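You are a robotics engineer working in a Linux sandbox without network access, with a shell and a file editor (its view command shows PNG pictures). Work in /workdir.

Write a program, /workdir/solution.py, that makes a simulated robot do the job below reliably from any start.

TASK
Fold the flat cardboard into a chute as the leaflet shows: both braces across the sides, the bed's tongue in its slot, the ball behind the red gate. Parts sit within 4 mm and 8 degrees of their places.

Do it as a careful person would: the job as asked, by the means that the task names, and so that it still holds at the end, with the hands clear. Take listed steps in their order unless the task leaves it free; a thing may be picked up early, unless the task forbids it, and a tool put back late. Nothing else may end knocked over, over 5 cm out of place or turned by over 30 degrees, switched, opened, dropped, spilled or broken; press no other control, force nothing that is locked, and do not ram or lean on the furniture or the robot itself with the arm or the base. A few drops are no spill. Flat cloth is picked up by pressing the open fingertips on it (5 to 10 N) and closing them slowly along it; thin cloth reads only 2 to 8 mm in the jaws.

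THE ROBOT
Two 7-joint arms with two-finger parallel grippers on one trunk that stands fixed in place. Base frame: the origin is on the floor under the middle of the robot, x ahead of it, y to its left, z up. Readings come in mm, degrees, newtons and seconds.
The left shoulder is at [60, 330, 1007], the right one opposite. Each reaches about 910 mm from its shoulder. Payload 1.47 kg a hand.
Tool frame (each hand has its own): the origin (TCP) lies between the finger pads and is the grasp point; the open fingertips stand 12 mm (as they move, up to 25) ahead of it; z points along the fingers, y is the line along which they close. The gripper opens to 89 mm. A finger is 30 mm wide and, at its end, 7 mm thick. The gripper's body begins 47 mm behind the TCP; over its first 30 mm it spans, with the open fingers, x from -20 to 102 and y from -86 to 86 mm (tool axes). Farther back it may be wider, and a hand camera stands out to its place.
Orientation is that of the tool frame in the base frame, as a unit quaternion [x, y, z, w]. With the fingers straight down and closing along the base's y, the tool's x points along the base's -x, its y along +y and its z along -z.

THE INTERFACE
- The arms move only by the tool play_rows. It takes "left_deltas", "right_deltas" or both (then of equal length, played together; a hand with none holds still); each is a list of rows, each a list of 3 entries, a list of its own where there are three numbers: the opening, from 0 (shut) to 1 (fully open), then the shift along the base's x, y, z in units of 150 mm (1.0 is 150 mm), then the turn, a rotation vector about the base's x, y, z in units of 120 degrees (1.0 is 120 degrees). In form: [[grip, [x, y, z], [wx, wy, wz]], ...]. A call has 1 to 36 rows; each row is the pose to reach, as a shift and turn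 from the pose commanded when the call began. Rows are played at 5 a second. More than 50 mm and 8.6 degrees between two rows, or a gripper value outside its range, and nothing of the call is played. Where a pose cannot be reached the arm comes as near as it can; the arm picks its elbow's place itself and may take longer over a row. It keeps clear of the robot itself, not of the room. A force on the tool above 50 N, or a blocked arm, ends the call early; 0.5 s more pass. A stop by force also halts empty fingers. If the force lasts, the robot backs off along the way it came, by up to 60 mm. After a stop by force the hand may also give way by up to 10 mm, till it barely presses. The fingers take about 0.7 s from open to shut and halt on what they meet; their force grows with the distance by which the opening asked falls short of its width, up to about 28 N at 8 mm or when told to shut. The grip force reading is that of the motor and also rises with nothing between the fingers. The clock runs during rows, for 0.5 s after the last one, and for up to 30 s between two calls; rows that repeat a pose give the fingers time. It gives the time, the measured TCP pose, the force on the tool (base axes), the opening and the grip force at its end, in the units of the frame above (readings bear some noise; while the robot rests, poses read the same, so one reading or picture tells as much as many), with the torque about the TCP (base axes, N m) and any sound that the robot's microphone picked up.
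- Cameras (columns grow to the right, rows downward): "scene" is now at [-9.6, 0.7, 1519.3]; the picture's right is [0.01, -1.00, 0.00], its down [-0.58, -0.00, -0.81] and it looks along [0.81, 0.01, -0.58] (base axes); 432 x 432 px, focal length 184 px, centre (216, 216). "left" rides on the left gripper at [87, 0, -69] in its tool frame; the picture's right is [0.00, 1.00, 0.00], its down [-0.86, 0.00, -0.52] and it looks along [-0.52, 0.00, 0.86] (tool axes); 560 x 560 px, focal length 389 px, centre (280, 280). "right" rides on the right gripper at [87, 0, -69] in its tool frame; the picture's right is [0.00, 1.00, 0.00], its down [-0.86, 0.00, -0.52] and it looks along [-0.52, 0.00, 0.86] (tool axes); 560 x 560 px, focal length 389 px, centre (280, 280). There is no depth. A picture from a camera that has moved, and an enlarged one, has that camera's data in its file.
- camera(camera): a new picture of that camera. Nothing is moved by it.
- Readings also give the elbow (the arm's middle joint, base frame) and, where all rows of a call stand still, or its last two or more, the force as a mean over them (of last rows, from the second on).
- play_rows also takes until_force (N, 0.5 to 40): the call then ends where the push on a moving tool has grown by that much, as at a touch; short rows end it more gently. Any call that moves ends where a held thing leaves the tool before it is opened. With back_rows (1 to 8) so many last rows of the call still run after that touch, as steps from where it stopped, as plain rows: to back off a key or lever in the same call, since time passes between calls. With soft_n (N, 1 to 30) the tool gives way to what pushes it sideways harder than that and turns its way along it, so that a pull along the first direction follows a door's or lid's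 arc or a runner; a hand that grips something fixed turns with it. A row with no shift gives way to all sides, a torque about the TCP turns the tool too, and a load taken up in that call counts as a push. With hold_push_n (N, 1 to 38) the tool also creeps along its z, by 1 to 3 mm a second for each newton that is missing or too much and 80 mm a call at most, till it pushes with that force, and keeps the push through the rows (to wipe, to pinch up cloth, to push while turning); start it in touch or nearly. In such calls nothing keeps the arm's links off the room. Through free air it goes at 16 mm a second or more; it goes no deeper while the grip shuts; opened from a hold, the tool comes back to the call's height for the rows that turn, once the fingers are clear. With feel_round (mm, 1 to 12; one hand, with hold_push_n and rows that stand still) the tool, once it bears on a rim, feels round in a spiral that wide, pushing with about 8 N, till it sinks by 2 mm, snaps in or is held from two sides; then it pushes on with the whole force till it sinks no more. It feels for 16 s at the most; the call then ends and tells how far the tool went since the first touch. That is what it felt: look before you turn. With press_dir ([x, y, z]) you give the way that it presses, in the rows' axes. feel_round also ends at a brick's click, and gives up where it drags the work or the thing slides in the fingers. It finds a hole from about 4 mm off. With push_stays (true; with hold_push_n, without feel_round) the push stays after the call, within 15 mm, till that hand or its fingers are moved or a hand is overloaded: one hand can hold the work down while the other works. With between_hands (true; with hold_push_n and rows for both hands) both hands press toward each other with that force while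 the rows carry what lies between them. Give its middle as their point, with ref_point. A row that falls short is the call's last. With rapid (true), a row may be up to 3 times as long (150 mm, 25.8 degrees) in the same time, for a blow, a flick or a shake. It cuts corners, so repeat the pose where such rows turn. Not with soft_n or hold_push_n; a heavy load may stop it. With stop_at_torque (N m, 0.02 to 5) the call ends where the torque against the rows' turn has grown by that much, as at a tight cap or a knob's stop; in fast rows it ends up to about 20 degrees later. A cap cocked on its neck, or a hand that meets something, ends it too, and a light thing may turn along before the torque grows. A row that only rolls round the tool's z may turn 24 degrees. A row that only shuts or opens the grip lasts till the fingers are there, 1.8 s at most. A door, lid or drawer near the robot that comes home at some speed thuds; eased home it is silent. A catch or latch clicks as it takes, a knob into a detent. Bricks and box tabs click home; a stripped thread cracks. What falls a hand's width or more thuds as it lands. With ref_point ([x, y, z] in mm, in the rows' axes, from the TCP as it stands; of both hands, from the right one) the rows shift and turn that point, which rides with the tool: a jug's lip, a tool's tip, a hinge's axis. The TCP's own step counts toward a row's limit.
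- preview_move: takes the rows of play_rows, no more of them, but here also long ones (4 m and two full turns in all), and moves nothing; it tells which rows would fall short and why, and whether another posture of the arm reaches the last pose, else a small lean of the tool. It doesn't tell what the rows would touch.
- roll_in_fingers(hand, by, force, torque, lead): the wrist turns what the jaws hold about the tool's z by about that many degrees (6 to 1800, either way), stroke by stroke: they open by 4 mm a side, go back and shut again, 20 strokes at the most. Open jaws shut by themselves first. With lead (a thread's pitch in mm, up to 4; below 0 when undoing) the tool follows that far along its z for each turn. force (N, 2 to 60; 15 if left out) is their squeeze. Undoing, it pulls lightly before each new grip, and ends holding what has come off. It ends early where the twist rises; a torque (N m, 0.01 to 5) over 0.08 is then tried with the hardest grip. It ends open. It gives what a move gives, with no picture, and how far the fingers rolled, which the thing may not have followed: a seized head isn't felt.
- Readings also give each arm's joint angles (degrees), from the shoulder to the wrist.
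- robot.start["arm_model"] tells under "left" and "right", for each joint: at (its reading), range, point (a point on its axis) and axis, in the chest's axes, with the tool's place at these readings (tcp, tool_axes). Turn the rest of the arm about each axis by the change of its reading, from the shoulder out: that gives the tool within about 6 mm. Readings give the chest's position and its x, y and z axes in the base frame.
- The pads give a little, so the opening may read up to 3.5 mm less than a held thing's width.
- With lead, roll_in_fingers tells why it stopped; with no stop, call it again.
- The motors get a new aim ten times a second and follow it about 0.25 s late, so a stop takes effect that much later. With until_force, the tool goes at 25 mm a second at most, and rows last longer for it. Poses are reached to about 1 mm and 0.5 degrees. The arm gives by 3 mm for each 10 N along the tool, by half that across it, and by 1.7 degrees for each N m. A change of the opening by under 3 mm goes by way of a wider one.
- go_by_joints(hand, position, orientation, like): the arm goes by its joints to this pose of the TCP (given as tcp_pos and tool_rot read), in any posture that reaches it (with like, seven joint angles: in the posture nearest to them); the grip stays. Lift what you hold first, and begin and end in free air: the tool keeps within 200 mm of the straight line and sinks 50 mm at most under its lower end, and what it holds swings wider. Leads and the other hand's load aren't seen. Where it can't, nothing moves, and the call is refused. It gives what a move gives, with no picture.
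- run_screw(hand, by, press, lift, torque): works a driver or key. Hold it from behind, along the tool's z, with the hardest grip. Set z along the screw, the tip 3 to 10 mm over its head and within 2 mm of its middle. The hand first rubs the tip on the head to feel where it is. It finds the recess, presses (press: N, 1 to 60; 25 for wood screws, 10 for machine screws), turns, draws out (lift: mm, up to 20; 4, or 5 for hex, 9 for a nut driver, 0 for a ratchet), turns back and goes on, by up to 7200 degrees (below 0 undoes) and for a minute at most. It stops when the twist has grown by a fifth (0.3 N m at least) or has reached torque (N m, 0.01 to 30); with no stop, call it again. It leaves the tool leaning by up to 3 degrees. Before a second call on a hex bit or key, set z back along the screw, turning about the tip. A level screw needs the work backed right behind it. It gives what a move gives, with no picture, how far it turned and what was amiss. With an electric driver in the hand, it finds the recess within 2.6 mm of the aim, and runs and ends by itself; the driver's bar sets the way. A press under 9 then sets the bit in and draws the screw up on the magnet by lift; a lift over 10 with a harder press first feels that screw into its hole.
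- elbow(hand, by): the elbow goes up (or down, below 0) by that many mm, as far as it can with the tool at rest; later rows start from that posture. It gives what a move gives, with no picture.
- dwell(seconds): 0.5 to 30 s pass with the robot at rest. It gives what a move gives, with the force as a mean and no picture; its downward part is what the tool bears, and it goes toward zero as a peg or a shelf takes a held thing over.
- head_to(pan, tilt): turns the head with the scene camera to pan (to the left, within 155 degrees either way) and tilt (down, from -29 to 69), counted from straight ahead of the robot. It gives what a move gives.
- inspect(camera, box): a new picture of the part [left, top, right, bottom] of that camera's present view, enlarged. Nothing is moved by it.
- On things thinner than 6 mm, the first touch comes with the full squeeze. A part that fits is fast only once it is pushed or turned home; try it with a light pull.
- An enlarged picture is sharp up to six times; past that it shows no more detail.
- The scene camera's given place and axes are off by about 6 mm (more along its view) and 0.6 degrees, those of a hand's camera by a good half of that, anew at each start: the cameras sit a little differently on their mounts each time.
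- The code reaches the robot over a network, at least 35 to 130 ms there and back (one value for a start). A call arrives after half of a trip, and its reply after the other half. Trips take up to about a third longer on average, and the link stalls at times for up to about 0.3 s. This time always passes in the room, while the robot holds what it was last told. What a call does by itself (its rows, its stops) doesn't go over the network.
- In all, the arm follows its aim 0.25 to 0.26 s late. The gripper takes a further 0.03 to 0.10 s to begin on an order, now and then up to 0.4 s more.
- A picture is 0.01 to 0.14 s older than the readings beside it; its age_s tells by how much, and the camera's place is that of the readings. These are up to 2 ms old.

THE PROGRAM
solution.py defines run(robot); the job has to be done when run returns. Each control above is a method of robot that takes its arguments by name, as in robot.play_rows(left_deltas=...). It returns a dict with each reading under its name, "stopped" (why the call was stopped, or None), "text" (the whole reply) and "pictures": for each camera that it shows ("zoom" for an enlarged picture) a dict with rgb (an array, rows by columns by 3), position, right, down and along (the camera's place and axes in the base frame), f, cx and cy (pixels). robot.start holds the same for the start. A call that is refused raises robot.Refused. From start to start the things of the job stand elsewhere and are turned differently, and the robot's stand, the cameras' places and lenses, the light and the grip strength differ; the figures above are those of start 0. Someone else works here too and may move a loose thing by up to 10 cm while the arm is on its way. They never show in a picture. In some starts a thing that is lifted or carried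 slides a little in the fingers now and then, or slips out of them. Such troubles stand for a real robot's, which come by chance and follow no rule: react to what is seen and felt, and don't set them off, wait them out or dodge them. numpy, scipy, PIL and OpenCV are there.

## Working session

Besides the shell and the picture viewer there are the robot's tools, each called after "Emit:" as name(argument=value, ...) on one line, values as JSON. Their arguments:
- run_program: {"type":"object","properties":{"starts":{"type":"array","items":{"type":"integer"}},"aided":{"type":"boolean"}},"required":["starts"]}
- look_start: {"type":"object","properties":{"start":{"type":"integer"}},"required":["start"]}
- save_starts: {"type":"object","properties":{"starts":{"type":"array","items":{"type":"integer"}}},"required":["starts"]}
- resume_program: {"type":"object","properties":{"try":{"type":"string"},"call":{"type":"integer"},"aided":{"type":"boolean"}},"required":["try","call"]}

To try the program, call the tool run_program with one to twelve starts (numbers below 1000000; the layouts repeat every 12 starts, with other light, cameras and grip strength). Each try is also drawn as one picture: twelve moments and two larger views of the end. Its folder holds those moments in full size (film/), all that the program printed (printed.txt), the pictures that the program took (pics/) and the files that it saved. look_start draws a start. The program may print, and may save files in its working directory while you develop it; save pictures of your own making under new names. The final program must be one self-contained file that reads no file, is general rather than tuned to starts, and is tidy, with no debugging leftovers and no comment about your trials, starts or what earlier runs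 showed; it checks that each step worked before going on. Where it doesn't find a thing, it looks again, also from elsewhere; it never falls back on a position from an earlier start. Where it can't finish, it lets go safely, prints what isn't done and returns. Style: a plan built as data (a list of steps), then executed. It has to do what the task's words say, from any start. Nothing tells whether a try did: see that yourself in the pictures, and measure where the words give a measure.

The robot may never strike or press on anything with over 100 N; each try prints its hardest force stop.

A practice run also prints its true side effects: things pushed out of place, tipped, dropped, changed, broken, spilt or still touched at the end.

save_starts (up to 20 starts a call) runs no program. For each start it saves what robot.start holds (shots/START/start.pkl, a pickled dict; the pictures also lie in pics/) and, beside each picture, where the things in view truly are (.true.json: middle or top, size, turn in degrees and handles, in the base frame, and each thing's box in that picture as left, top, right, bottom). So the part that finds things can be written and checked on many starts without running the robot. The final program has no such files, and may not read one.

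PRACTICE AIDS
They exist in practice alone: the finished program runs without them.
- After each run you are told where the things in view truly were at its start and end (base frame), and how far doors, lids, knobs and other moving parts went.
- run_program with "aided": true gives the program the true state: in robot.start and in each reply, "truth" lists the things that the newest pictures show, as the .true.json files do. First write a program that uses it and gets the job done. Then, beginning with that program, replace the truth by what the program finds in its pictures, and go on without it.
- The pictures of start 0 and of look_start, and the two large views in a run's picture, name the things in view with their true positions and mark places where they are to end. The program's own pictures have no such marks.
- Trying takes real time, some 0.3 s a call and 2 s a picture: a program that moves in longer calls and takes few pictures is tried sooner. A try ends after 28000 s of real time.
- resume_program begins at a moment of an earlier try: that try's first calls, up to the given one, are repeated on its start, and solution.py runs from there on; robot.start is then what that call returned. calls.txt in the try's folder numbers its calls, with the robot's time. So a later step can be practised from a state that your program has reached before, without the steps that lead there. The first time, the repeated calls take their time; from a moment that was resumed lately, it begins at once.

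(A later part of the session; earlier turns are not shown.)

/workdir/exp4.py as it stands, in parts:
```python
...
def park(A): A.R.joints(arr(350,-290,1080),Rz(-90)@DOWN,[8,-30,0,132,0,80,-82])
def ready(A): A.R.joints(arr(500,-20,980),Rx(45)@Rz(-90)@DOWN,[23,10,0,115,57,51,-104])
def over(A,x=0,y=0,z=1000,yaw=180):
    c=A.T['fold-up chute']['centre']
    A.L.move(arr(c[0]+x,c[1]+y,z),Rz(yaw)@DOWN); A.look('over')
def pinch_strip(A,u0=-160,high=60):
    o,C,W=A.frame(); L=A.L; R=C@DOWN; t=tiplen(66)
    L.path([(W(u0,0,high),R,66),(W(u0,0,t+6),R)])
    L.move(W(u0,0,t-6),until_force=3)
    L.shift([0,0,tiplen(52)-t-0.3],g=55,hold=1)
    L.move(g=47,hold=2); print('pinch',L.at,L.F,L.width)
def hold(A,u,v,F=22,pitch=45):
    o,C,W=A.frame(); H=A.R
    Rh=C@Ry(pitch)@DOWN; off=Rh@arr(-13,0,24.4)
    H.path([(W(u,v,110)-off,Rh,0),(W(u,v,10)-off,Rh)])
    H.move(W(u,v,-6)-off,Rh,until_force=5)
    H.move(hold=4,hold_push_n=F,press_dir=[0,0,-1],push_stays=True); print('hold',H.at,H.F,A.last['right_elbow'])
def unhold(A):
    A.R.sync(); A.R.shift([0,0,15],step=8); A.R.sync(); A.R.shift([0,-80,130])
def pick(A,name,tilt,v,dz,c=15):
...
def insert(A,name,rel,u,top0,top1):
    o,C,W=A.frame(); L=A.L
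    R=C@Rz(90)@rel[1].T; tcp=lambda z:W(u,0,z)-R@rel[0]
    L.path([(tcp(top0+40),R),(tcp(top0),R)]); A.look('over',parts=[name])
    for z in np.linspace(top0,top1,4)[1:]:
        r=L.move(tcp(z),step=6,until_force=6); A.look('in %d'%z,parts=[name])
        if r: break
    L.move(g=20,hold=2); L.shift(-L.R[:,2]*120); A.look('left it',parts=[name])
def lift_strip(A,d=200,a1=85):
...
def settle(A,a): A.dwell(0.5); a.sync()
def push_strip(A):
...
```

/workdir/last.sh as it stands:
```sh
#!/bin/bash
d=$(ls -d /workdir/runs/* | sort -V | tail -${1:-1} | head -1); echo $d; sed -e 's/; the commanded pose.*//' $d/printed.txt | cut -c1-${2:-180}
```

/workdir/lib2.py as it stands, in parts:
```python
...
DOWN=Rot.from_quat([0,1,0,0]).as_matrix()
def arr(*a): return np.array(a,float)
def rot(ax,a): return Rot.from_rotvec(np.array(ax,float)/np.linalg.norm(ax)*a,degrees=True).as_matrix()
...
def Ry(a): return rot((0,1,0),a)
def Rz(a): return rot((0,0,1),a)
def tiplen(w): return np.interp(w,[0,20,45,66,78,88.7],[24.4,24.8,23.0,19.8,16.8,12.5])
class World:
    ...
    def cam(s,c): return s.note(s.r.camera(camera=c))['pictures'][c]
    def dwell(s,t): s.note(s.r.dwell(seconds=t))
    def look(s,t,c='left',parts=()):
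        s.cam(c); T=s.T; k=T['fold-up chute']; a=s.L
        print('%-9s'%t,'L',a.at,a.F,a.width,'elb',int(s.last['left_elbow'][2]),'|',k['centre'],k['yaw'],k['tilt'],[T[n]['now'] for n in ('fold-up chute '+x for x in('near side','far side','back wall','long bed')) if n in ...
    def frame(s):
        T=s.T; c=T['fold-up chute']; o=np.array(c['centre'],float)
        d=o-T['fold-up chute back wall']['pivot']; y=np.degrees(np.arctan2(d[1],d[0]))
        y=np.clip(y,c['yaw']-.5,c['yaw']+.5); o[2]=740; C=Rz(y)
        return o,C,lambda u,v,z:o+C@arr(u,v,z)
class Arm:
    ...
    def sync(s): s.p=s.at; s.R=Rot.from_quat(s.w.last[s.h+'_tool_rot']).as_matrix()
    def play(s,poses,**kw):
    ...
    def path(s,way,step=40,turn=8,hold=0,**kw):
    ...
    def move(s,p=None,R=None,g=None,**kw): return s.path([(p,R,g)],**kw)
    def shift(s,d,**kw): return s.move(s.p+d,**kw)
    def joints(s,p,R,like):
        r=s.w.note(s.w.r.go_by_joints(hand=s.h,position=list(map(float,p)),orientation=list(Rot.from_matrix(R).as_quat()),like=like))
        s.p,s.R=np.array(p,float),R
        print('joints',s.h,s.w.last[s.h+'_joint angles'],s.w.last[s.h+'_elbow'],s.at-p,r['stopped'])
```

View /workdir/runs/032_start11/film.png

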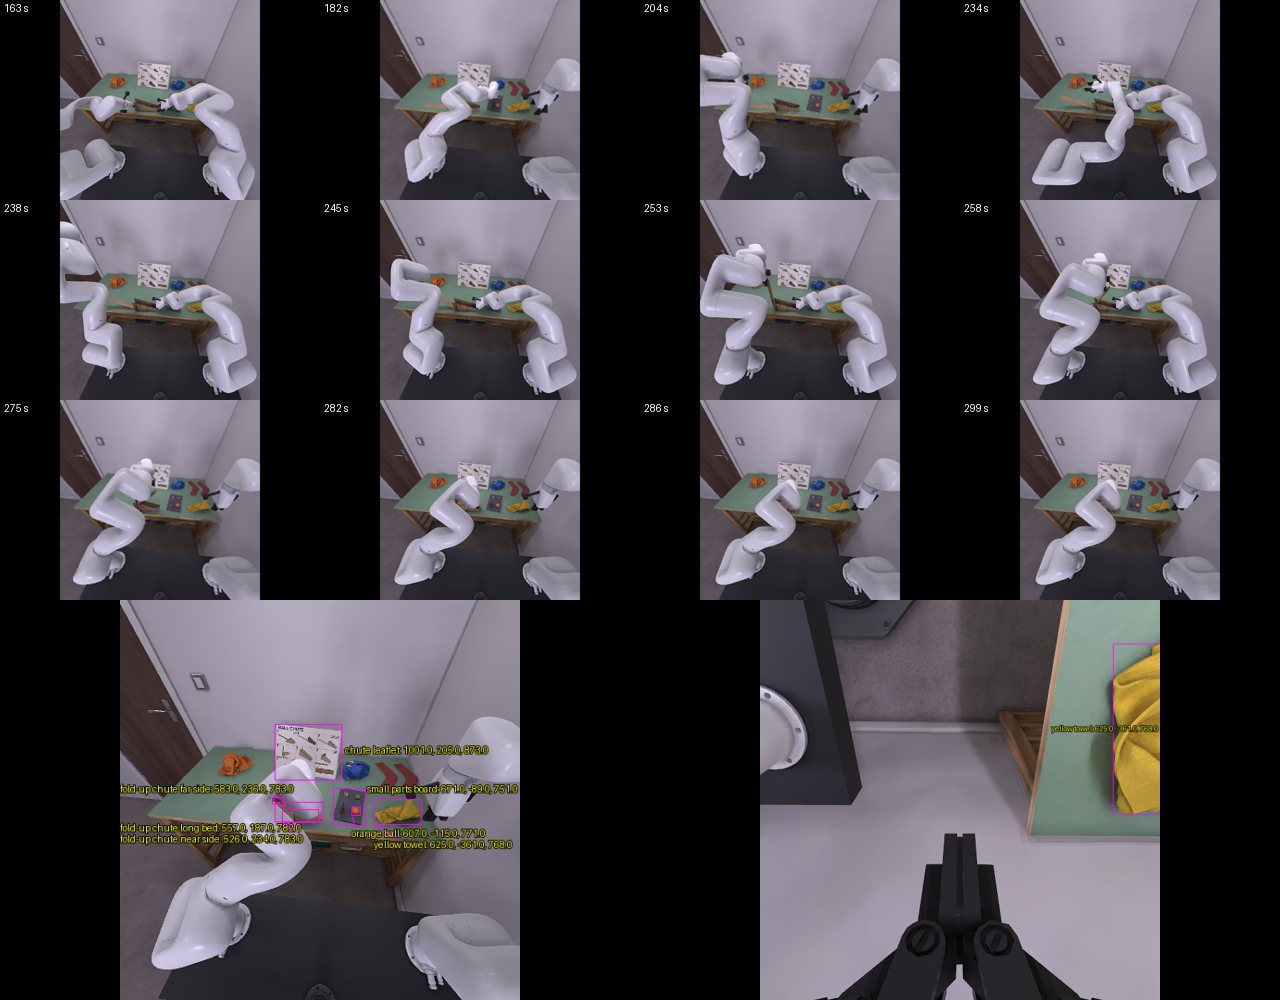

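```bash
cd /workdir; cat > exp5.py <<'E'
from exp4 import *
cs=lambda a:np.cos(np.radians(a)); sn=lambda a:np.sin(np.radians(a))
def begin(A):
    A.L.joints(arr(520,400,1060),Rz(270)@DOWN,[-8,-3,0,105,0,78,81]); park(A); A.cam('scene'); A.cam('left')
    c=A.T['fold-up chute']['centre']; A.L.move(arr(c[0]-60,c[1]+200,1020)); settle(A,A.L); A.look('survey')
def roll(A,s,a):
    L=A.L; p1,R,g=L.p,L.R,L.g; U=-R[:,0]; V=R[:,1]
    P=p1+s*28*V; P[2]=741.5; out=[]
    for k in np.linspace(0,a,int(a/7.5)+2)[1:]:
        Q=rot(U,-s*k); out.append((P+Q@(p1-P)+[0,0,5*min(1,k/30)],Q@R,g))
    L.play(out+out[-1:]*6+out[::-1][1:]+[(p1+[0,0,1],R,g)])
    L.move(g=66,hold=1); L.shift([0,0,40]); A.look('rolled')
def prefold(A):
    L=A.L; o,C,W=A.frame(); b=arr(*A.T['small parts board']['centre'])
    pinch_strip(A,high=200); roll(A,-1,52)
    pinch_strip(A)
    X=min(550,o[0]-90); Y=max(o[1],b[1]+75+85+130)
    L.move(arr(X,Y+160,L.p[2]+1),Rz(-90)@DOWN,step=15,turn=2)
    L.shift([0,0,-4],until_force=3)
    roll(A,1,43)
    L.shift([0,0,200]); A.look('up')
def fold(A,s,u=-40):
    L=A.L; settle(A,L); A.cam('left'); o,C,W=A.frame()
    th0=A.T['fold-up chute '+('near' if s<0 else 'far')+' side']['now']
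    r=121-0.343*(u-6+130)
    R=C@Rz(-90-s*10)@DOWN
    tcp=lambda r,z:W(u,s*(28+r+15),z+24.4)
    L.path([(tcp(r*cs(th0)+8,150),R,0),(tcp(r*cs(th0)+8,3),R),(tcp(r*cs(th0)+1,3),R)])
    L.play([(tcp(r*cs(t)-1-5*(t-th0)/(60-th0),3+0.85*r*(sn(t)-sn(th0))),R,0) for t in np.linspace(th0,60,19)[1:]])
    L.move(tcp(0,60),step=8)
    L.move(tcp(-45,60),step=8,until_force=2.5); A.look('limit')
    A.dwell(12)
    L.path([(tcp(35,70),),(tcp(50,180),)],step=15); A.look('released')
def squeeze(A,lead=104,w=58,z=23):
    H=A.R; settle(A,H); o,C,W=A.frame()
    R=C@Ry(45)@DOWN; tcp=lambda u,z,w:W(u,0,z)-R@arr(15,0,tiplen(w))
    H.path([(tcp(170,100,88.7),R,88.7),(tcp(140,z,88.7),)])
    H.move(tcp(lead,z,88.7),step=6)
    H.play([(tcp(lead,z,k),R,k) for k in list(np.linspace(85,w,8))+[w,w]]); A.look('squeezed','right'); print(H.width,A.last['right_gripper_force'])
def unsqueeze(A):
    H=A.R; H.move(H.p+H.R[:,2]*3,g=72,hold=1); H.shift(-H.R[:,2]*120)
def first_half(A):
    L,H=A.L,A.R
    begin(A); prefold(A); ready(A)
    hold(A,90,12); fold(A,-1); H.sync(); H.shift([0,0,20]); hold(A,90,-12); fold(A,1); unhold(A); park(A)
    L.move(arr(600,-100,1000),Ry(-22)@Rz(180)@DOWN); settle(A,L); A.cam('left')
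    rel=pick(A,'tall brace',35,-38,8)
    L.move(arr(520,330,1000)); settle(A,L); A.cam('left'); ready(A); squeeze(A); A.cam('left')
    insert(A,'tall brace',rel,-100,190,67)
    L.shift([0,0,80]); unsqueeze(A); park(A)
    L.move(arr(600,-50,1000),Ry(-22)@Rz(180)@DOWN); settle(A,L); A.cam('left')
    rel=pick(A,'low brace',22,-32,15)
    L.move(arr(520,250,1000)); settle(A,L); A.cam('left')
    insert(A,'low brace',rel,10,115,30)
    over(A,0,100); over(A,0,350,yaw=270); settle(A,L)
def bed_over(A):
    L,H=A.L,A.R
    ready(A); hold(A,75,0)
    lift_strip(A)
    tcp,lk,c,s=push_strip(A)
    L.play([(tcp(-100-200*c(t),81+200*s(t)),L.R,6) for t in np.linspace(112,140,12)],)
    H.sync(); H.shift([0,0,8],step=4); H.shift([0,-170,60]); lk('free')
    r=lambda t:np.interp(t,[140,190],[200,150])
    L.play([(tcp(-100-r(t)*c(t),81+r(t)*s(t)),L.R,6) for t in np.linspace(140,190,24)],)
    L.shift([0,0,-40],step=4,until_force=3); lk('down')
E
cat > solution.py <<'E'
import sys; sys.path.insert(0,'/workdir')
from exp5 import *
def run(robot):
    A=World(robot); L,H=A.L,A.R
    first_half(A); bed_over(A)
    A.cam('right'); A.dwell(5); A.cam('right')
    squeeze(A,w=56)
    o,C,W=A.frame()
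    for k in range(9):
        L.move(L.p-C[:,0]*5,step=2,hold_push_n=4,press_dir=[0,0,-1]); A.cam('scene'); A.cam('right'); A.look('drag %d'%(5*k+5))
    A.dwell(3)
    L.shift([0,0,40],step=4);  A.cam('scene'); A.cam('right'); A.look('lifted')
E
```

```text
(no output)
```

Emit:
run_program(starts=[11], aided=true)

```text
start 11: the program crashed; ended at 11 s after 7 calls; force stops 0; side effects: none; picture: runs/033_start11/film.png
truly, at the start (base frame, mm): fold-up chute middle [716.0, 161.0, 741.0], turned -91.0 degrees; tall brace middle [726.0, -132.0, 785.0], turned -8.0 degrees; low brace middle [741.0, -63.0, 767.0], turned -8.0 degrees; red gate middle [613.0, -45.0, 784.0], turned -8.0 degrees; orange ball middle [608.0, -115.0, 771.0], turned -98.0 degrees; fold-up chute near side middle [647.0, 187.0, 741.0], turned to 0.0 degrees (shut 90.0, open 0.0)
truly, at the end (base frame, mm): fold-up chute middle [716.0, 161.0, 741.0], turned -91.0 degrees; tall brace middle [726.0, -132.0, 785.0], turned -8.0 degrees; low brace middle [741.0, -63.0, 767.0], turned -8.0 degrees; red gate middle [613.0, -45.0, 784.0], turned -8.0 degrees; orange ball middle [608.0, -115.0, 771.0], turned -98.0 degrees; fold-up chute back wall middle [720.0, 333.0, 741.0], turned to -0.0 degrees (shut 90.0, open 0.0); fold-up chute long bed middle [724.0, 503.0, 741.0], turned to 0.0 degrees (shut 109.0, open 0.0); fold-up chute near side middle [647.0, 187.0, 741.0], turned to 0.0 degrees (shut 90.0, open 0.0); fold-up chute far side middle [786.0, 184.0, 741.0], turned to 0.0 degrees (shut 90.0, open 0.0); chute leaflet middle [1001.0, 205.0, 873.0], turned -96.0 degrees; yellow towel middle [625.0, -361.0, 768.0]
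truly, parts that move: fold-up chute near side turns from 90 (shut) to 0 (open) degrees: 0 at the start, 0 to 0 on the way, 0 at the end; fold-up chute back wall turns from 90 (shut) to 0 (open) degrees: -0 at the start, -0 to -0 on the way, -0 at the end; fold-up chute long bed turns from 109 (shut) to 0 (open) degrees: 0 at the start, 0 to 0 on the way, 0 at the end; fold-up chute far side turns from 90 (shut) to 0 (open) degrees: 0 at the start, 0 to 0 on the way, 0 at the end
joints left [1.6, -2.9, -10.0, 104.9, -0.5, 78.0, 81.8] [98.6, 340.9, 1301.4] [-0.6  0.1 -0.1] None
joints right [8.9, -36.4, -0.8, 130.6, -0.4, 85.6, -81.4] [-71.9, -351.9, 1273.8] [ 0.  -0.2 -0.2] None
survey    L [ 658.   360.9 1021.3] [ 0.   0.7 -0.2] 88.6 elb 1249 | [716.0, 161.0, 741.0] -91.0 0 [0.0, 0.0, -0.0, 0.0]
Traceback (most recent call last):
  File "solution.py", line 5, in run
    first_half(A); bed_over(A)
    ~~~~~~~~~~^^^
  File "/workdir/exp5.py", line 44, in first_half
    begin(A); prefold(A); ready(A)
              ~~~~~~~^^^
  File "/workdir/exp5.py", line 14, in prefold
    L=A.L; o,C,W=A.frame(); b=arr(*A.T['small parts board']['centre'])
                                   ~~~^^^^^^^^^^^^^^^^^^^^^
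KeyError: 'small parts board'
```

```bash
cd /workdir; sed -i "s/b=arr(\*A.T\['small parts board'\]\['centre'\])/b=(arr(*A.T['tall brace']['centre'])+A.T['red gate']['centre'])\/2/" exp5.py; grep -n "b=(arr" exp5.py
```

```text
14:    L=A.L; o,C,W=A.frame(); b=(arr(*A.T['tall brace']['centre'])+A.T['red gate']['centre'])/2
```

Emit:
run_program(starts=[11], aided=true)

```text
start 11: the program crashed; ended at 230 s after 155 calls; force stops 0; side effects: fr card is still touched; picture: runs/034_start11/film.png
truly, at the start (base frame, mm): fold-up chute middle [716.0, 161.0, 741.0], turned -91.0 degrees; tall brace middle [726.0, -132.0, 785.0], turned -8.0 degrees; low brace middle [741.0, -63.0, 767.0], turned -8.0 degrees; red gate middle [613.0, -45.0, 784.0], turned -8.0 degrees; orange ball middle [608.0, -115.0, 771.0], turned -98.0 degrees; fold-up chute near side middle [647.0, 187.0, 741.0], turned to 0.0 degrees (shut 90.0, open 0.0)
truly, at the end (base frame, mm): fold-up chute middle [562.0, 213.0, 741.0], turned -92.0 degrees; tall brace middle [557.0, 313.0, 784.0], turned -2.0 degrees; fold-up chute near side middle [511.0, 240.0, 776.0], turned to 54.5 degrees (shut 90.0, open 0.0); fold-up chute far side middle [633.0, 235.0, 742.0], turned to 0.1 degrees (shut 90.0, open 0.0); small parts board middle [672.0, -89.0, 751.0], turned -98.0 degrees; fold-up chute back wall middle [569.0, 386.0, 741.0], turned to 0.0 degrees (shut 90.0, open 0.0); fold-up chute long bed middle [575.0, 556.0, 742.0], turned to -0.0 degrees (shut 109.0, open 0.0); chute leaflet middle [1001.0, 205.0, 873.0], turned -96.0 degrees
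truly, parts that move: fold-up chute near side turns from 90 (shut) to 0 (open) degrees: 0 at the start, 0 to 119.3 on the way, 54.5 at the end; fold-up chute back wall turns from 90 (shut) to 0 (open) degrees: -0 at the start, -0.8 to -0 on the way, 0 at the end; fold-up chute long bed turns from 109 (shut) to 0 (open) degrees: 0 at the start, -0.3 to 0.1 on the way, -0 at the end; fold-up chute far side turns from 90 (shut) to 0 (open) degrees: 0 at the start, -0.6 to 0.2 on the way, 0.1 at the end
one
pinch [567.  537.1 850. ] [0.5 0.9 0.9] 47.0
45        L [563.4 404.2 959.2] [0.  0.3 0.4] 47.0 elb 1033 | [562.0, 213.0, 741.0] -92.0 0 [54.4, 0.1, 0.0, -0.0]
  ! left hand out of reach, approached as far as the arm can: row 3 (row 3: joint 6, 7 at its end (1 is at the shoulder); short by 6.0 mm and 1.0 degrees)
  STOP None
up        L [561.5 368.5 965.9] [ 0.3 -0.3  0.1] 47.0 elb 975 | [562.0, 213.0, 741.0] -92.0 0 [54.4, 0.1, 0.0, -0.0]
up        L [561.5 368.5 965.9] [ 0.3 -0.3  0.1] 47.0 elb 975 | [562.0, 213.0, 741.0] -92.0 0 [54.5, 0.1, 0.0, -0.0]
let go    L [562.  368.6 966. ] [ 1.2 -0.1  0.1] 70.0 elb 978 | [562.0, 213.0, 741.0] -92.0 0 [54.5, 0.1, 0.0, -0.0]
let go    L [562.  368.6 966. ] [ 1.2 -0.1  0.1] 70.0 elb 978 | [562.0, 213.0, 741.0] -92.0 0 [54.5, 0.1, 0.0, -0.0]
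  ! left hand out of reach, approached as far as the arm can: row 4 (row 4: joint 6, 7 at its end (1 is at the shoulder); short by 10.0 mm and 0.0 degrees)
  STOP None
rest      L [ 557.7  370.4 1073.5] [ 0.4 -0.1  0.2] 70.0 elb 1070 | [562.0, 213.0, 741.0] -92.0 0 [54.5, 0.1, 0.0, -0.0]
  ! left hand out of reach, approached as far as the arm can: row 1 (row 1: joint 6, 7 at its end (1 is at the shoulder); short by 19.0 mm and 4.0 degrees)
  STOP None
beside    L [ 557.2  386.7 1062.1] [-0.3  0.5  0.3] 64.3 elb 1069 | [562.0, 213.0, 741.0] -92.0 0 [54.5, 0.1, 0.0, -0.0]
Traceback (most recent call last):
  File "solution.py", line 5, in run
    first_half(A); bed_over(A)
                   ~~~~~~~~^^^
  File "/workdir/exp5.py", line 60, in bed_over
    tcp,lk,c,s=push_strip(A)
               ~~~~~~~~~~^^^
  File "/workdir/exp4.py", line 57, in push_strip
    L.play([(tcp(-130-r(t)*c(t),r(t)*s(t)-30),R,6) for t in np.linspace(a,b,12)]); lk('arc %d'%b)
    ~~~~~~^^^^^^^^^^^^^^^^^^^^^^^^^^^^^^^^^^^^^^^^^^^^^^^^^^^^^^^^^^^^^^^^^^^^^^^
  File "/workdir/lib2.py", line 42, in play
    r=s.w.note(s.w.r.play_rows(**{s.h+'_deltas':rows},**kw)); s.p,s.R,s.g=c[-1]
               ~~~~~~~~~~~~~~~^^^^^^^^^^^^^^^^^^^^^^^^^^^^^
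Refused: row 1 steps farther than a row can; nothing moved
```

```bash
cd /workdir; ./last.sh | head -50; cat runs/024_start11/printed.txt | cut -c1-170 | head -60
```

```text
/workdir/runs/034_start11
joints left [1.6, -2.9, -10.0, 104.9, -0.5, 78.0, 81.8] [98.6, 340.9, 1301.4] [-0.6  0.1 -0.1] None
joints right [8.9, -36.0, -0.6, 130.2, -0.5, 86.0, -81.3] [-66.0, -350.4, 1273.6] [-0.1  0.2  0.3] None
survey    L [ 658.   360.9 1019.5] [ 0.   0.7 -0.2] 88.6 elb 1249 | [716.0, 161.0, 741.0] -91.0 0 [0.0, 0.0, -0.0, 0.0]
pinch [718.  322.1 762.9] [ 0.4 -0.5  3.8] 50.3
rolled    L [717.4 319.  800. ] [-0.2 -0.2  0.6] 66.6 elb 1168 | [714.0, 159.0, 741.0] -91.0 0 [21.5, 0.2, -0.0, 0.0]
pinch [716.7 317.3 763. ] [ 1.4 -0.3 -0.5] 50.1
  STOP stopped in row 7 (left hand): the held thing left the tool
rolled    L [571.6 360.8 821. ] [-0.6  0.4  0.4] 66.4 elb 1147 | [551.0, 203.0, 741.0] -90.0 0 [19.3, 0.2, 0.0, -0.0]
  ! left hand out of reach, approached as far as the arm can: row 5 (row 5: the arm is stretched; short by 16.0 mm and 0.0 degrees)
  STOP None
up        L [ 573.9  362.  1005.8] [-0.1 -0.2  0.6] 66.4 elb 1113 | [551.0, 203.0, 741.0] -90.0 0 [19.3, 0.2, 0.0, -0.0]
joints right [17.2, 3.2, 4.9, 121.2, 56.1, 51.7, -103.3] [122.1, -306.1, 1299.2] [0.  0.6 0.2] None
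hold [562.1 105.5 769.9] [-6.7 -6.3 22.7] [279.5, -226.8, 1179.5]
limit     L [549.4 245.3 826.2] [ 0.2 -0.4  1.2] 0.0 elb 1273 | [559.0, 206.0, 741.0] -92.0 0 [119.3, 0.1, -0.0, -0.0]
released  L [458.8 244.  944. ] [ 0.3 -0.6 -0.2] 0.0 elb 1305 | [559.0, 206.0, 741.0] -92.0 0 [68.0, 0.1, -0.0, -0.0]
hold [535.5 108.4 770.3] [-5.2 -4.8 22.1] [267.4, -226.4, 1192.7]
limit     L [556.1 246.2 824.4] [ 0.1 -0.2 -0.5] 0.0 elb 1272 | [558.0, 207.0, 741.0] -93.0 0 [64.5, 0.1, 0.0, -0.0]
released  L [651.4 242.5 944.8] [ 0.4 -0.5  0.6] 0.0 elb 1249 | [559.0, 208.0, 741.0] -93.0 0 [64.4, 0.1, 0.0, -0.0]
joints right [8.7, -36.1, -0.6, 130.2, -0.3, 86.0, -81.8] [-67.4, -350.5, 1276.8] [-0.1 -0.2  0.2] None
at        L [ 664.6 -122.   821.5] [ 0.6 -0.7  0. ] 30.3 elb 1151 | [556.0, 206.0, 741.0] -93.0 0 [64.3, -0.0, 0.0, -0.0] ([726.0, -132.0, 785.0], -8.0, 0)
gripped   L [ 664.  -122.5  821.6] [-1.1 -0.6  0.2] 2.8 elb 1156 | [556.0, 206.0, 741.0] -93.0 0 [64.3, -0.0, 0.0, -0.0] ([727.0, -132.0, 786.0], -8.0, 0)
lifting   L [ 663.8 -122.   836.8] [ 0.4 -0.8 -0.5] 2.8 elb 1159 | [556.0, 206.0, 741.0] -93.0 0 [64.3, -0.0, 0.0, -0.0] ([727.0, -131.0, 801.0], -8.0, 0)
lifted    L [ 662.8 -122.8  970. ] [ 1.5  0.1 -0.5] 2.8 elb 1201 | [556.0, 206.0, 741.0] -93.0 0 [64.3, -0.0, 0.0, -0.0] ([726.0, -132.0, 935.0], -8.0, 0)
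joints right [17.7, 3.1, 4.4, 121.3, 56.1, 51.6, -103.3] [123.5, -305.6, 1298.8] [-0.5  0.3  0. ] None
squeezed  L [ 524.9  331.5 1000.5] [-0.3 -0.1  0.9] 2.8 elb 1284 | [565.0, 214.0, 741.0] -90.0 0 [67.9, 0.0, 0.0, -0.0]
58.0 0.1
over      L [497.5 315.  932.4] [-0.3 -0.3  0.2] 2.8 elb 1299 | [565.0, 214.0, 741.0] -90.0 0 [67.9, 0.0, 0.0, -0.0] ([561.0, 314.0, 896.0], -1.0, 0)
in 149    L [499.4 312.7 890.6] [ 0.3 -0.6  0.1] 2.8 elb 1301 | [565.0, 214.0, 741.0] -90.0 0 [67.4, 0.0, 0.0, -0.0] ([562.0, 312.0, 855.0], -1.0, 0)
in 108    L [499.6 314.1 849.4] [0.3 0.8 0.8] 2.8 elb 1294 | [567.0, 214.0, 741.0] -90.0 0 [61.9, 0.0, 0.0, -0.0] ([563.0, 313.0, 814.0], -1.0, 0)
in 67     L [498.6 313.  822.7] [ 0.7 -0.4  1.3] 2.8 elb 1293 | [577.0, 213.0, 743.0] -90.0 3 [46.9, -0.1, -0.1, 0.1] ([562.0, 312.0, 786.0], -1.0, 0)
left it   L [428.7 314.1 921.4] [ 0.1 -0.5 -0.1] 20.1 elb 1299 | [576.0, 213.0, 742.0] -90.0 0 [52.2, -0.1, -0.0, 0.0] ([566.0, 313.0, 784.0], 0.0, 8)
joints right [8.9, -36.1, -0.9, 130.3, -0.3, 85.8, -81.9] [-69.6, -349.3, 1276.8] [ 0.  -0.3  0.1] None
  ! left hand out of reach, approached as far as the arm can: row 9 (row 9: joint 6, 7 at its end (1 is at the shoulder); short by 21.0 mm and 1.0 degrees)
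  STOP None
  ! left hand out of reach, approached as far as the arm can: row 1 (row 1: joint 6, 7 at its end (1 is at the shoulder); short by 29.0 mm and 1.0 degrees)
  STOP None
  ! left hand out of reach, approached as far as the arm can: row 1 (row 1: joint 6, 7 at its end (1 is at the shoulder); short by 8.0 mm and 0.0 degrees)
  STOP None
at        L [568.2  32.2 989.8] [-0.1 -1.   0.3] 30.1 elb 1079 | [576.0, 213.0, 742.0] -90.0 0 [52.2, -0.1, -0.0, 0.0] ([741.0, -63.0, 767.0], -8.0, 0)
gripped   L [568.3  32.3 989.8] [0.8 0.4 0.6] 0.0 elb 1079 | [576.0, 213.0, 742.0] -90.0 0 [52.2, -0.1, -0.0, 0.0] ([741.0, -63.0, 767.0], -8.0, 0)
  ! left hand out of reach, approached as far as the arm can: row 3 (row 3: joint 7 at its end (1 is at the shoulder); short by 4.0 mm and 0.0 degrees)
  STOP None
lifting   L [570.3  28.3 981.5] [-0.1  0.4 -0.6] 0.0 elb 1094 | [576.0, 213.0, 742.0] -90.0 0 [52.2, -0.1, -0.0, 0.0] ([741.0, -63.0, 767.0], -8.0, 0)
  ! left hand out of reach, approached as far as the arm can: row 1 (row 1: joint 7 at its end (1 is at the shoulder); short by 38.0 mm and 0.0 degrees)
  STOP None
lifted    L [571.5  28.  980.8] [0.6 0.3 0.3] 0.0 elb 1087 | [576.0, 213.0, 742.0] -90.0 0 [52.2, -0.1, -0.0, 0.0] ([741.0, -63.0, 767.0], -8.0, 0)
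over      L [521.8 205.1 853.6] [ 0.5 -0.9  0.2] 0.0 elb 1131 | [576.0, 213.0, 742.0] -90.0 0 [52.2, -0.1, -0.0, 0.0] ([741.0, -63.0, 767.0], -8.0, 0)
in 86     L [522.2 204.5 825. ] [ 0.4 -0.4 -0.4] 0.0 elb 1123 | [576.0, 213.0, 742.0] -90.0 0 [52.2, -0.1, -0.0, 0.0] ([741.0, -63.0, 767.0], -8.0, 0)
in 58     L [520.3 203.1 797.3] [ 0.   0.  -0.3] 0.0 elb 1118 | [575.0, 213.0, 746.0] -90.0 10 [49.0, -0.1, -0.1, 0.1] ([741.0, -63.0, 767.0], -8.0, 0)
  STOP stopped in row 1 (left hand): the force on the tool changed by as much as was asked; the commanded pose now lies on the row's line, as far along as the tool got
table | L [719.9 321.2 759.9] [ 1.  -0.2  0.3] 66.2 | R [ 369.7 -128.9 1080.5] [-0.3  0.2  0.5] 88.9
near | L [720.2 321.  762.1] [-0.4  0.3  1.6] 55.0 | R [ 369.7 -128.9 1080.5] [ 0.5 -0.5  0.2] 88.9
pinch | L [720.1 321.3 762.9] [0.4 0.6 2.8] 50.3 | R [ 369.6 -128.9 1080.5] [0.5 0.1 0.1] 88.9
7.9
  STOP stopped in row 19 (left hand): the held thing left the tool; the commanded pose is now the measured one
back | L [711.4 319.6 776.6] [ 0.3 -0.6  0.8] 47.3 | R [ 370.6 -129.8 1080.1] [ 0.8 -0.5 -0.6] 88.9
   truth [719.0, 161.0, 742.0] -92.0 0 [('back wall', -0.0), ('far side', -0.2), ('long bed', 0.0), ('near side', 20.2)]
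free | L [707.9 324.9 812.2] [ 0.1 -0.1  0.5] 66.0 | R [ 369.8 -128.9 1080.4] [ 0.4  0.5 -0.1] 88.9
   truth [719.0, 161.0, 742.0] -92.0 0 [('back wall', -0.0), ('far side', -0.2), ('long bed', 0.0), ('near side', 20.2)]
  STOP stopped in row 1 (left hand): the force on the tool changed by as much as was asked; the commanded pose now lies on the row's line, as far along as the tool got
table | L [725.7 319.3 759.8] [-0.1 -0.9  1.8] 66.0 | R [ 369.8 -128.9 1080.4] [ 0.  -0.4  0.4] 88.9
near | L [726.1 319.4 761.8] [ 1.7 -0.7  1.7] 55.1 | R [ 369.8 -128.9 1080.4] [-0.1 -0.1 -1.2] 88.9
pinch | L [725.6 319.5 763. ] [0.5 1.1 3.5] 50.3 | R [ 369.7 -128.9 1080.4] [-0.1  0.5  0.5] 88.9
8.3
dragged | L [551.7 360.  762.8] [ 3.3 -1.8  7.9] 50.3 | R [ 369.7 -129.  1080.4] [0.1 0.1 0.8] 88.9
   truth [550.0, 201.0, 742.0] -91.0 0 [('back wall', -0.1), ('far side', -0.1), ('long bed', 0.1), ('near side', 20.0)]
  STOP stopped in row 1 (left hand): the force on the tool changed by as much as was asked; the commanded pose now lies on the row's line, as far along as the tool got
back | L [549.8 359.5 766.2] [ 0.2 -0.5  0.1] 50.3 | R [ 369.8 -128.9 1080.4] [ 0.3  0.6 -0.7] 88.9
   truth [549.0, 200.0, 743.0] -90.0 1 [('back wall', -0.9), ('far side', 16.2), ('long bed', -0.4), ('near side', 20.0)]
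free | L [550.9 361.2 806.3] [ 0.6 -0.1  0. ] 66.0 | R [ 369.8 -128.8 1080.4] [ 0.1 -0.2  0. ] 88.9
   truth [549.0, 201.0, 742.0] -90.0 0 [('back wall', -0.1), ('far side', 15.8), ('long bed', 0.0), ('near side', 19.7)]
up | L [ 550.7  359.9 1001.6] [ 0.   0.9 -1. ] 66.0 | R [ 369.9 -128.8 1080.3] [-1.  -0.2  0.3] 88.9
   truth [549.0, 201.0, 742.0] -90.0 0 [('back wall', -0.1), ('far side', 15.8), ('long bed', 0.0), ('near side', 19.7)]
  STOP stopped in row 1 (right hand): the force on the tool changed by as much as was asked; the commanded pose now lies on the row's line, as far along as the tool got
touch [90.2 11.5  4.2]
hold | L [ 550.3  359.9 1003.7] [0.2 0.8 0.4] 66.0 | R [560.9 103.7 770.2] [-6.4 -5.5 21.9] 0.0
beside | L [417.3 241.1 767.4] [ 0.4 -0.1 -0.2] 0.0 | R [561.5 104.5 770.2] [-5.2 -5.3 21.9] 0.0
   truth [552.0, 203.0, 741.0] -90.0 0 [('back wall', 0.0), ('far side', 15.4), ('long bed', -0.0), ('near side', 19.5)]
arc 30 | L [433.1 241.7 779.4] [-2.   0.1  1. ] 0.0 | R [562.7 105.  770.1] [-4.3 -4.3 21.3] 0.0
   truth [555.0, 204.0, 741.0] -91.0 0 [('back wall', 0.0), ('far side', 15.0), ('long bed', -0.0), ('near side', 28.1)]
arc 45 | L [447.  242.3 798.7] [-1.5 -1.   0.3] 0.0 | R [563.1 105.2 770.1] [-2.4 -1.9 19.5] 0.0
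   truth [556.0, 204.0, 741.0] -92.0 0 [('back wall', 0.0), ('far side', 15.0), ('long bed', -0.0), ('near side', 41.6)]
arc 60 | L [468.7 242.4 808.2] [-0.8  0.1 -0.8] 0.0 | R [563.5 105.4 770.2] [-4.3 -3.6 22.3] 0.0
   truth [557.0, 204.0, 741.0] -92.0 0 [('back wall', 0.0), ('far side', 15.0), ('long bed', -0.0), ('near side', 59.3)]
upright | L [507.7 242.2 823.8] [-0.5  0.2 -0.4] 0.0 | R [563.6 105.5 770.2] [-3.6 -3.9 22.9] 0.0
   truth [557.0, 204.0, 741.0] -92.0 0 [('back wall', 0.0), ('far side', 15.0), ('long bed', -0.0), ('near side', 86.4)]
  STOP stopped in row 6 (left hand): the force on the tool changed by as much as was asked; the commanded pose now lies on the row's line, as far along as the tool got
limit | L [551.7 241.2 825.4] [-0.9  0.3  0.9] 0.0 | R [563.9 105.6 770.2] [-2.1 -2.8 21.8] 0.0
   truth [558.0, 204.0, 741.0] -92.0 0 [('back wall', 0.0), ('far side', 14.9), ('long bed', -0.0), ('near side', 122.3)]
held | L [551.5 241.3 825.3] [-1.3  0.1  0.1] 0.0 | R [564.1 106.  770.2] [-1.3 -1.5 21.7] 0.0
   truth [558.0, 205.0, 741.0] -92.0 0 [('back wall', 0.0), ('far side', 14.9), ('long bed', -0.0), ('near side', 122.1)]
released | L [458.9 243.1 943.5] [ 0.6 -0.5 -0.1] 0.0 | R [564.2 106.  770.2] [-1.9 -1.6 21.2] 0.0
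   truth [558.0, 205.0, 741.0] -92.0 0 [('back wall', 0.0), ('far side', 14.9), ('long bed', -0.0), ('near side', 70.3)]
  STOP stopped in row 1 (right hand): the force on the tool changed by as much as was asked; the commanded pose now lies on the row's line, as far along as the tool got
touch [ 89.2 -11.7   4.2]
hold | L [458.9 243.  943.4] [-0.1 -0.7  0.6] 0.0 | R [541.1 107.5 770.1] [-6.5 -5.6 21.3] 0.0
beside | L [693.2 238.9 768.2] [-0.7 -0.4  0.1] 0.0 | R [541.5 107.8 770.1] [-5.7 -5.4 20.7] 0.0
   truth [558.0, 204.0, 741.0] -93.0 0 [('back wall', 0.0), ('far side', 14.3), ('long bed', -0.0), ('near side', 68.5)]
arc 30 | L [680.2 236.6 787.9] [3.3 0.4 2.1] 0.0 | R [541.6 108.2 770. ] [-5.4 -3.6 21.8] 0.0
   truth [557.0, 205.0, 741.0] -92.0 0 [('back wall', 0.0), ('far side', 28.7), ('long bed', -0.0), ('near side', 68.5)]
arc 45 | L [661.3 239.4 802.4] [ 2.8 -0.9  1.1] 0.0 | R [541.6 109.1 770.2] [-4.9 -3.6 21.1] 0.0
   truth [554.0, 206.0, 741.0] -90.0 0 [('back wall', 0.0), ('far side', 44.6), ('long bed', -0.0), ('near side', 68.4)]
arc 60 | L [640.7 241.2 815.5] [1.2 0.8 0.1] 0.0 | R [541.7 109.2 770.2] [-5.4 -3.9 21.6] 0.0
   truth [554.0, 206.0, 741.0] -90.0 0 [('back wall', 0.0), ('far side', 61.7), ('long bed', -0.0), ('near side', 68.4)]
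upright | L [601.  241.3 824.4] [0.4 0.4 0. ] 0.0 | R [542.  109.3 770.2] [-4.5 -2.8 20. ] 0.0
   truth [554.0, 206.0, 741.0] -90.0 0 [('back wall', 0.0), ('far side', 88.7), ('long bed', -0.0), ('near side', 68.4)]
limit | L [558.2 244.3 824.4] [ 2.8 -0.1  0.7] 0.0 | R [542.2 109.2 770. ] [-3.8 -3.5 21.8] 0.0
   truth [554.0, 206.0, 741.0] -90.0 0 [('back wall', 0.0), ('far side', 125.1), ('long bed', -0.0), ('near side', 68.4)]
held | L [558.  244.2 824.2] [1.  0.4 1.8] 0.0 | R [542.6 109.3 770. ] [-3.4 -1.5 20.8] 0.0
```

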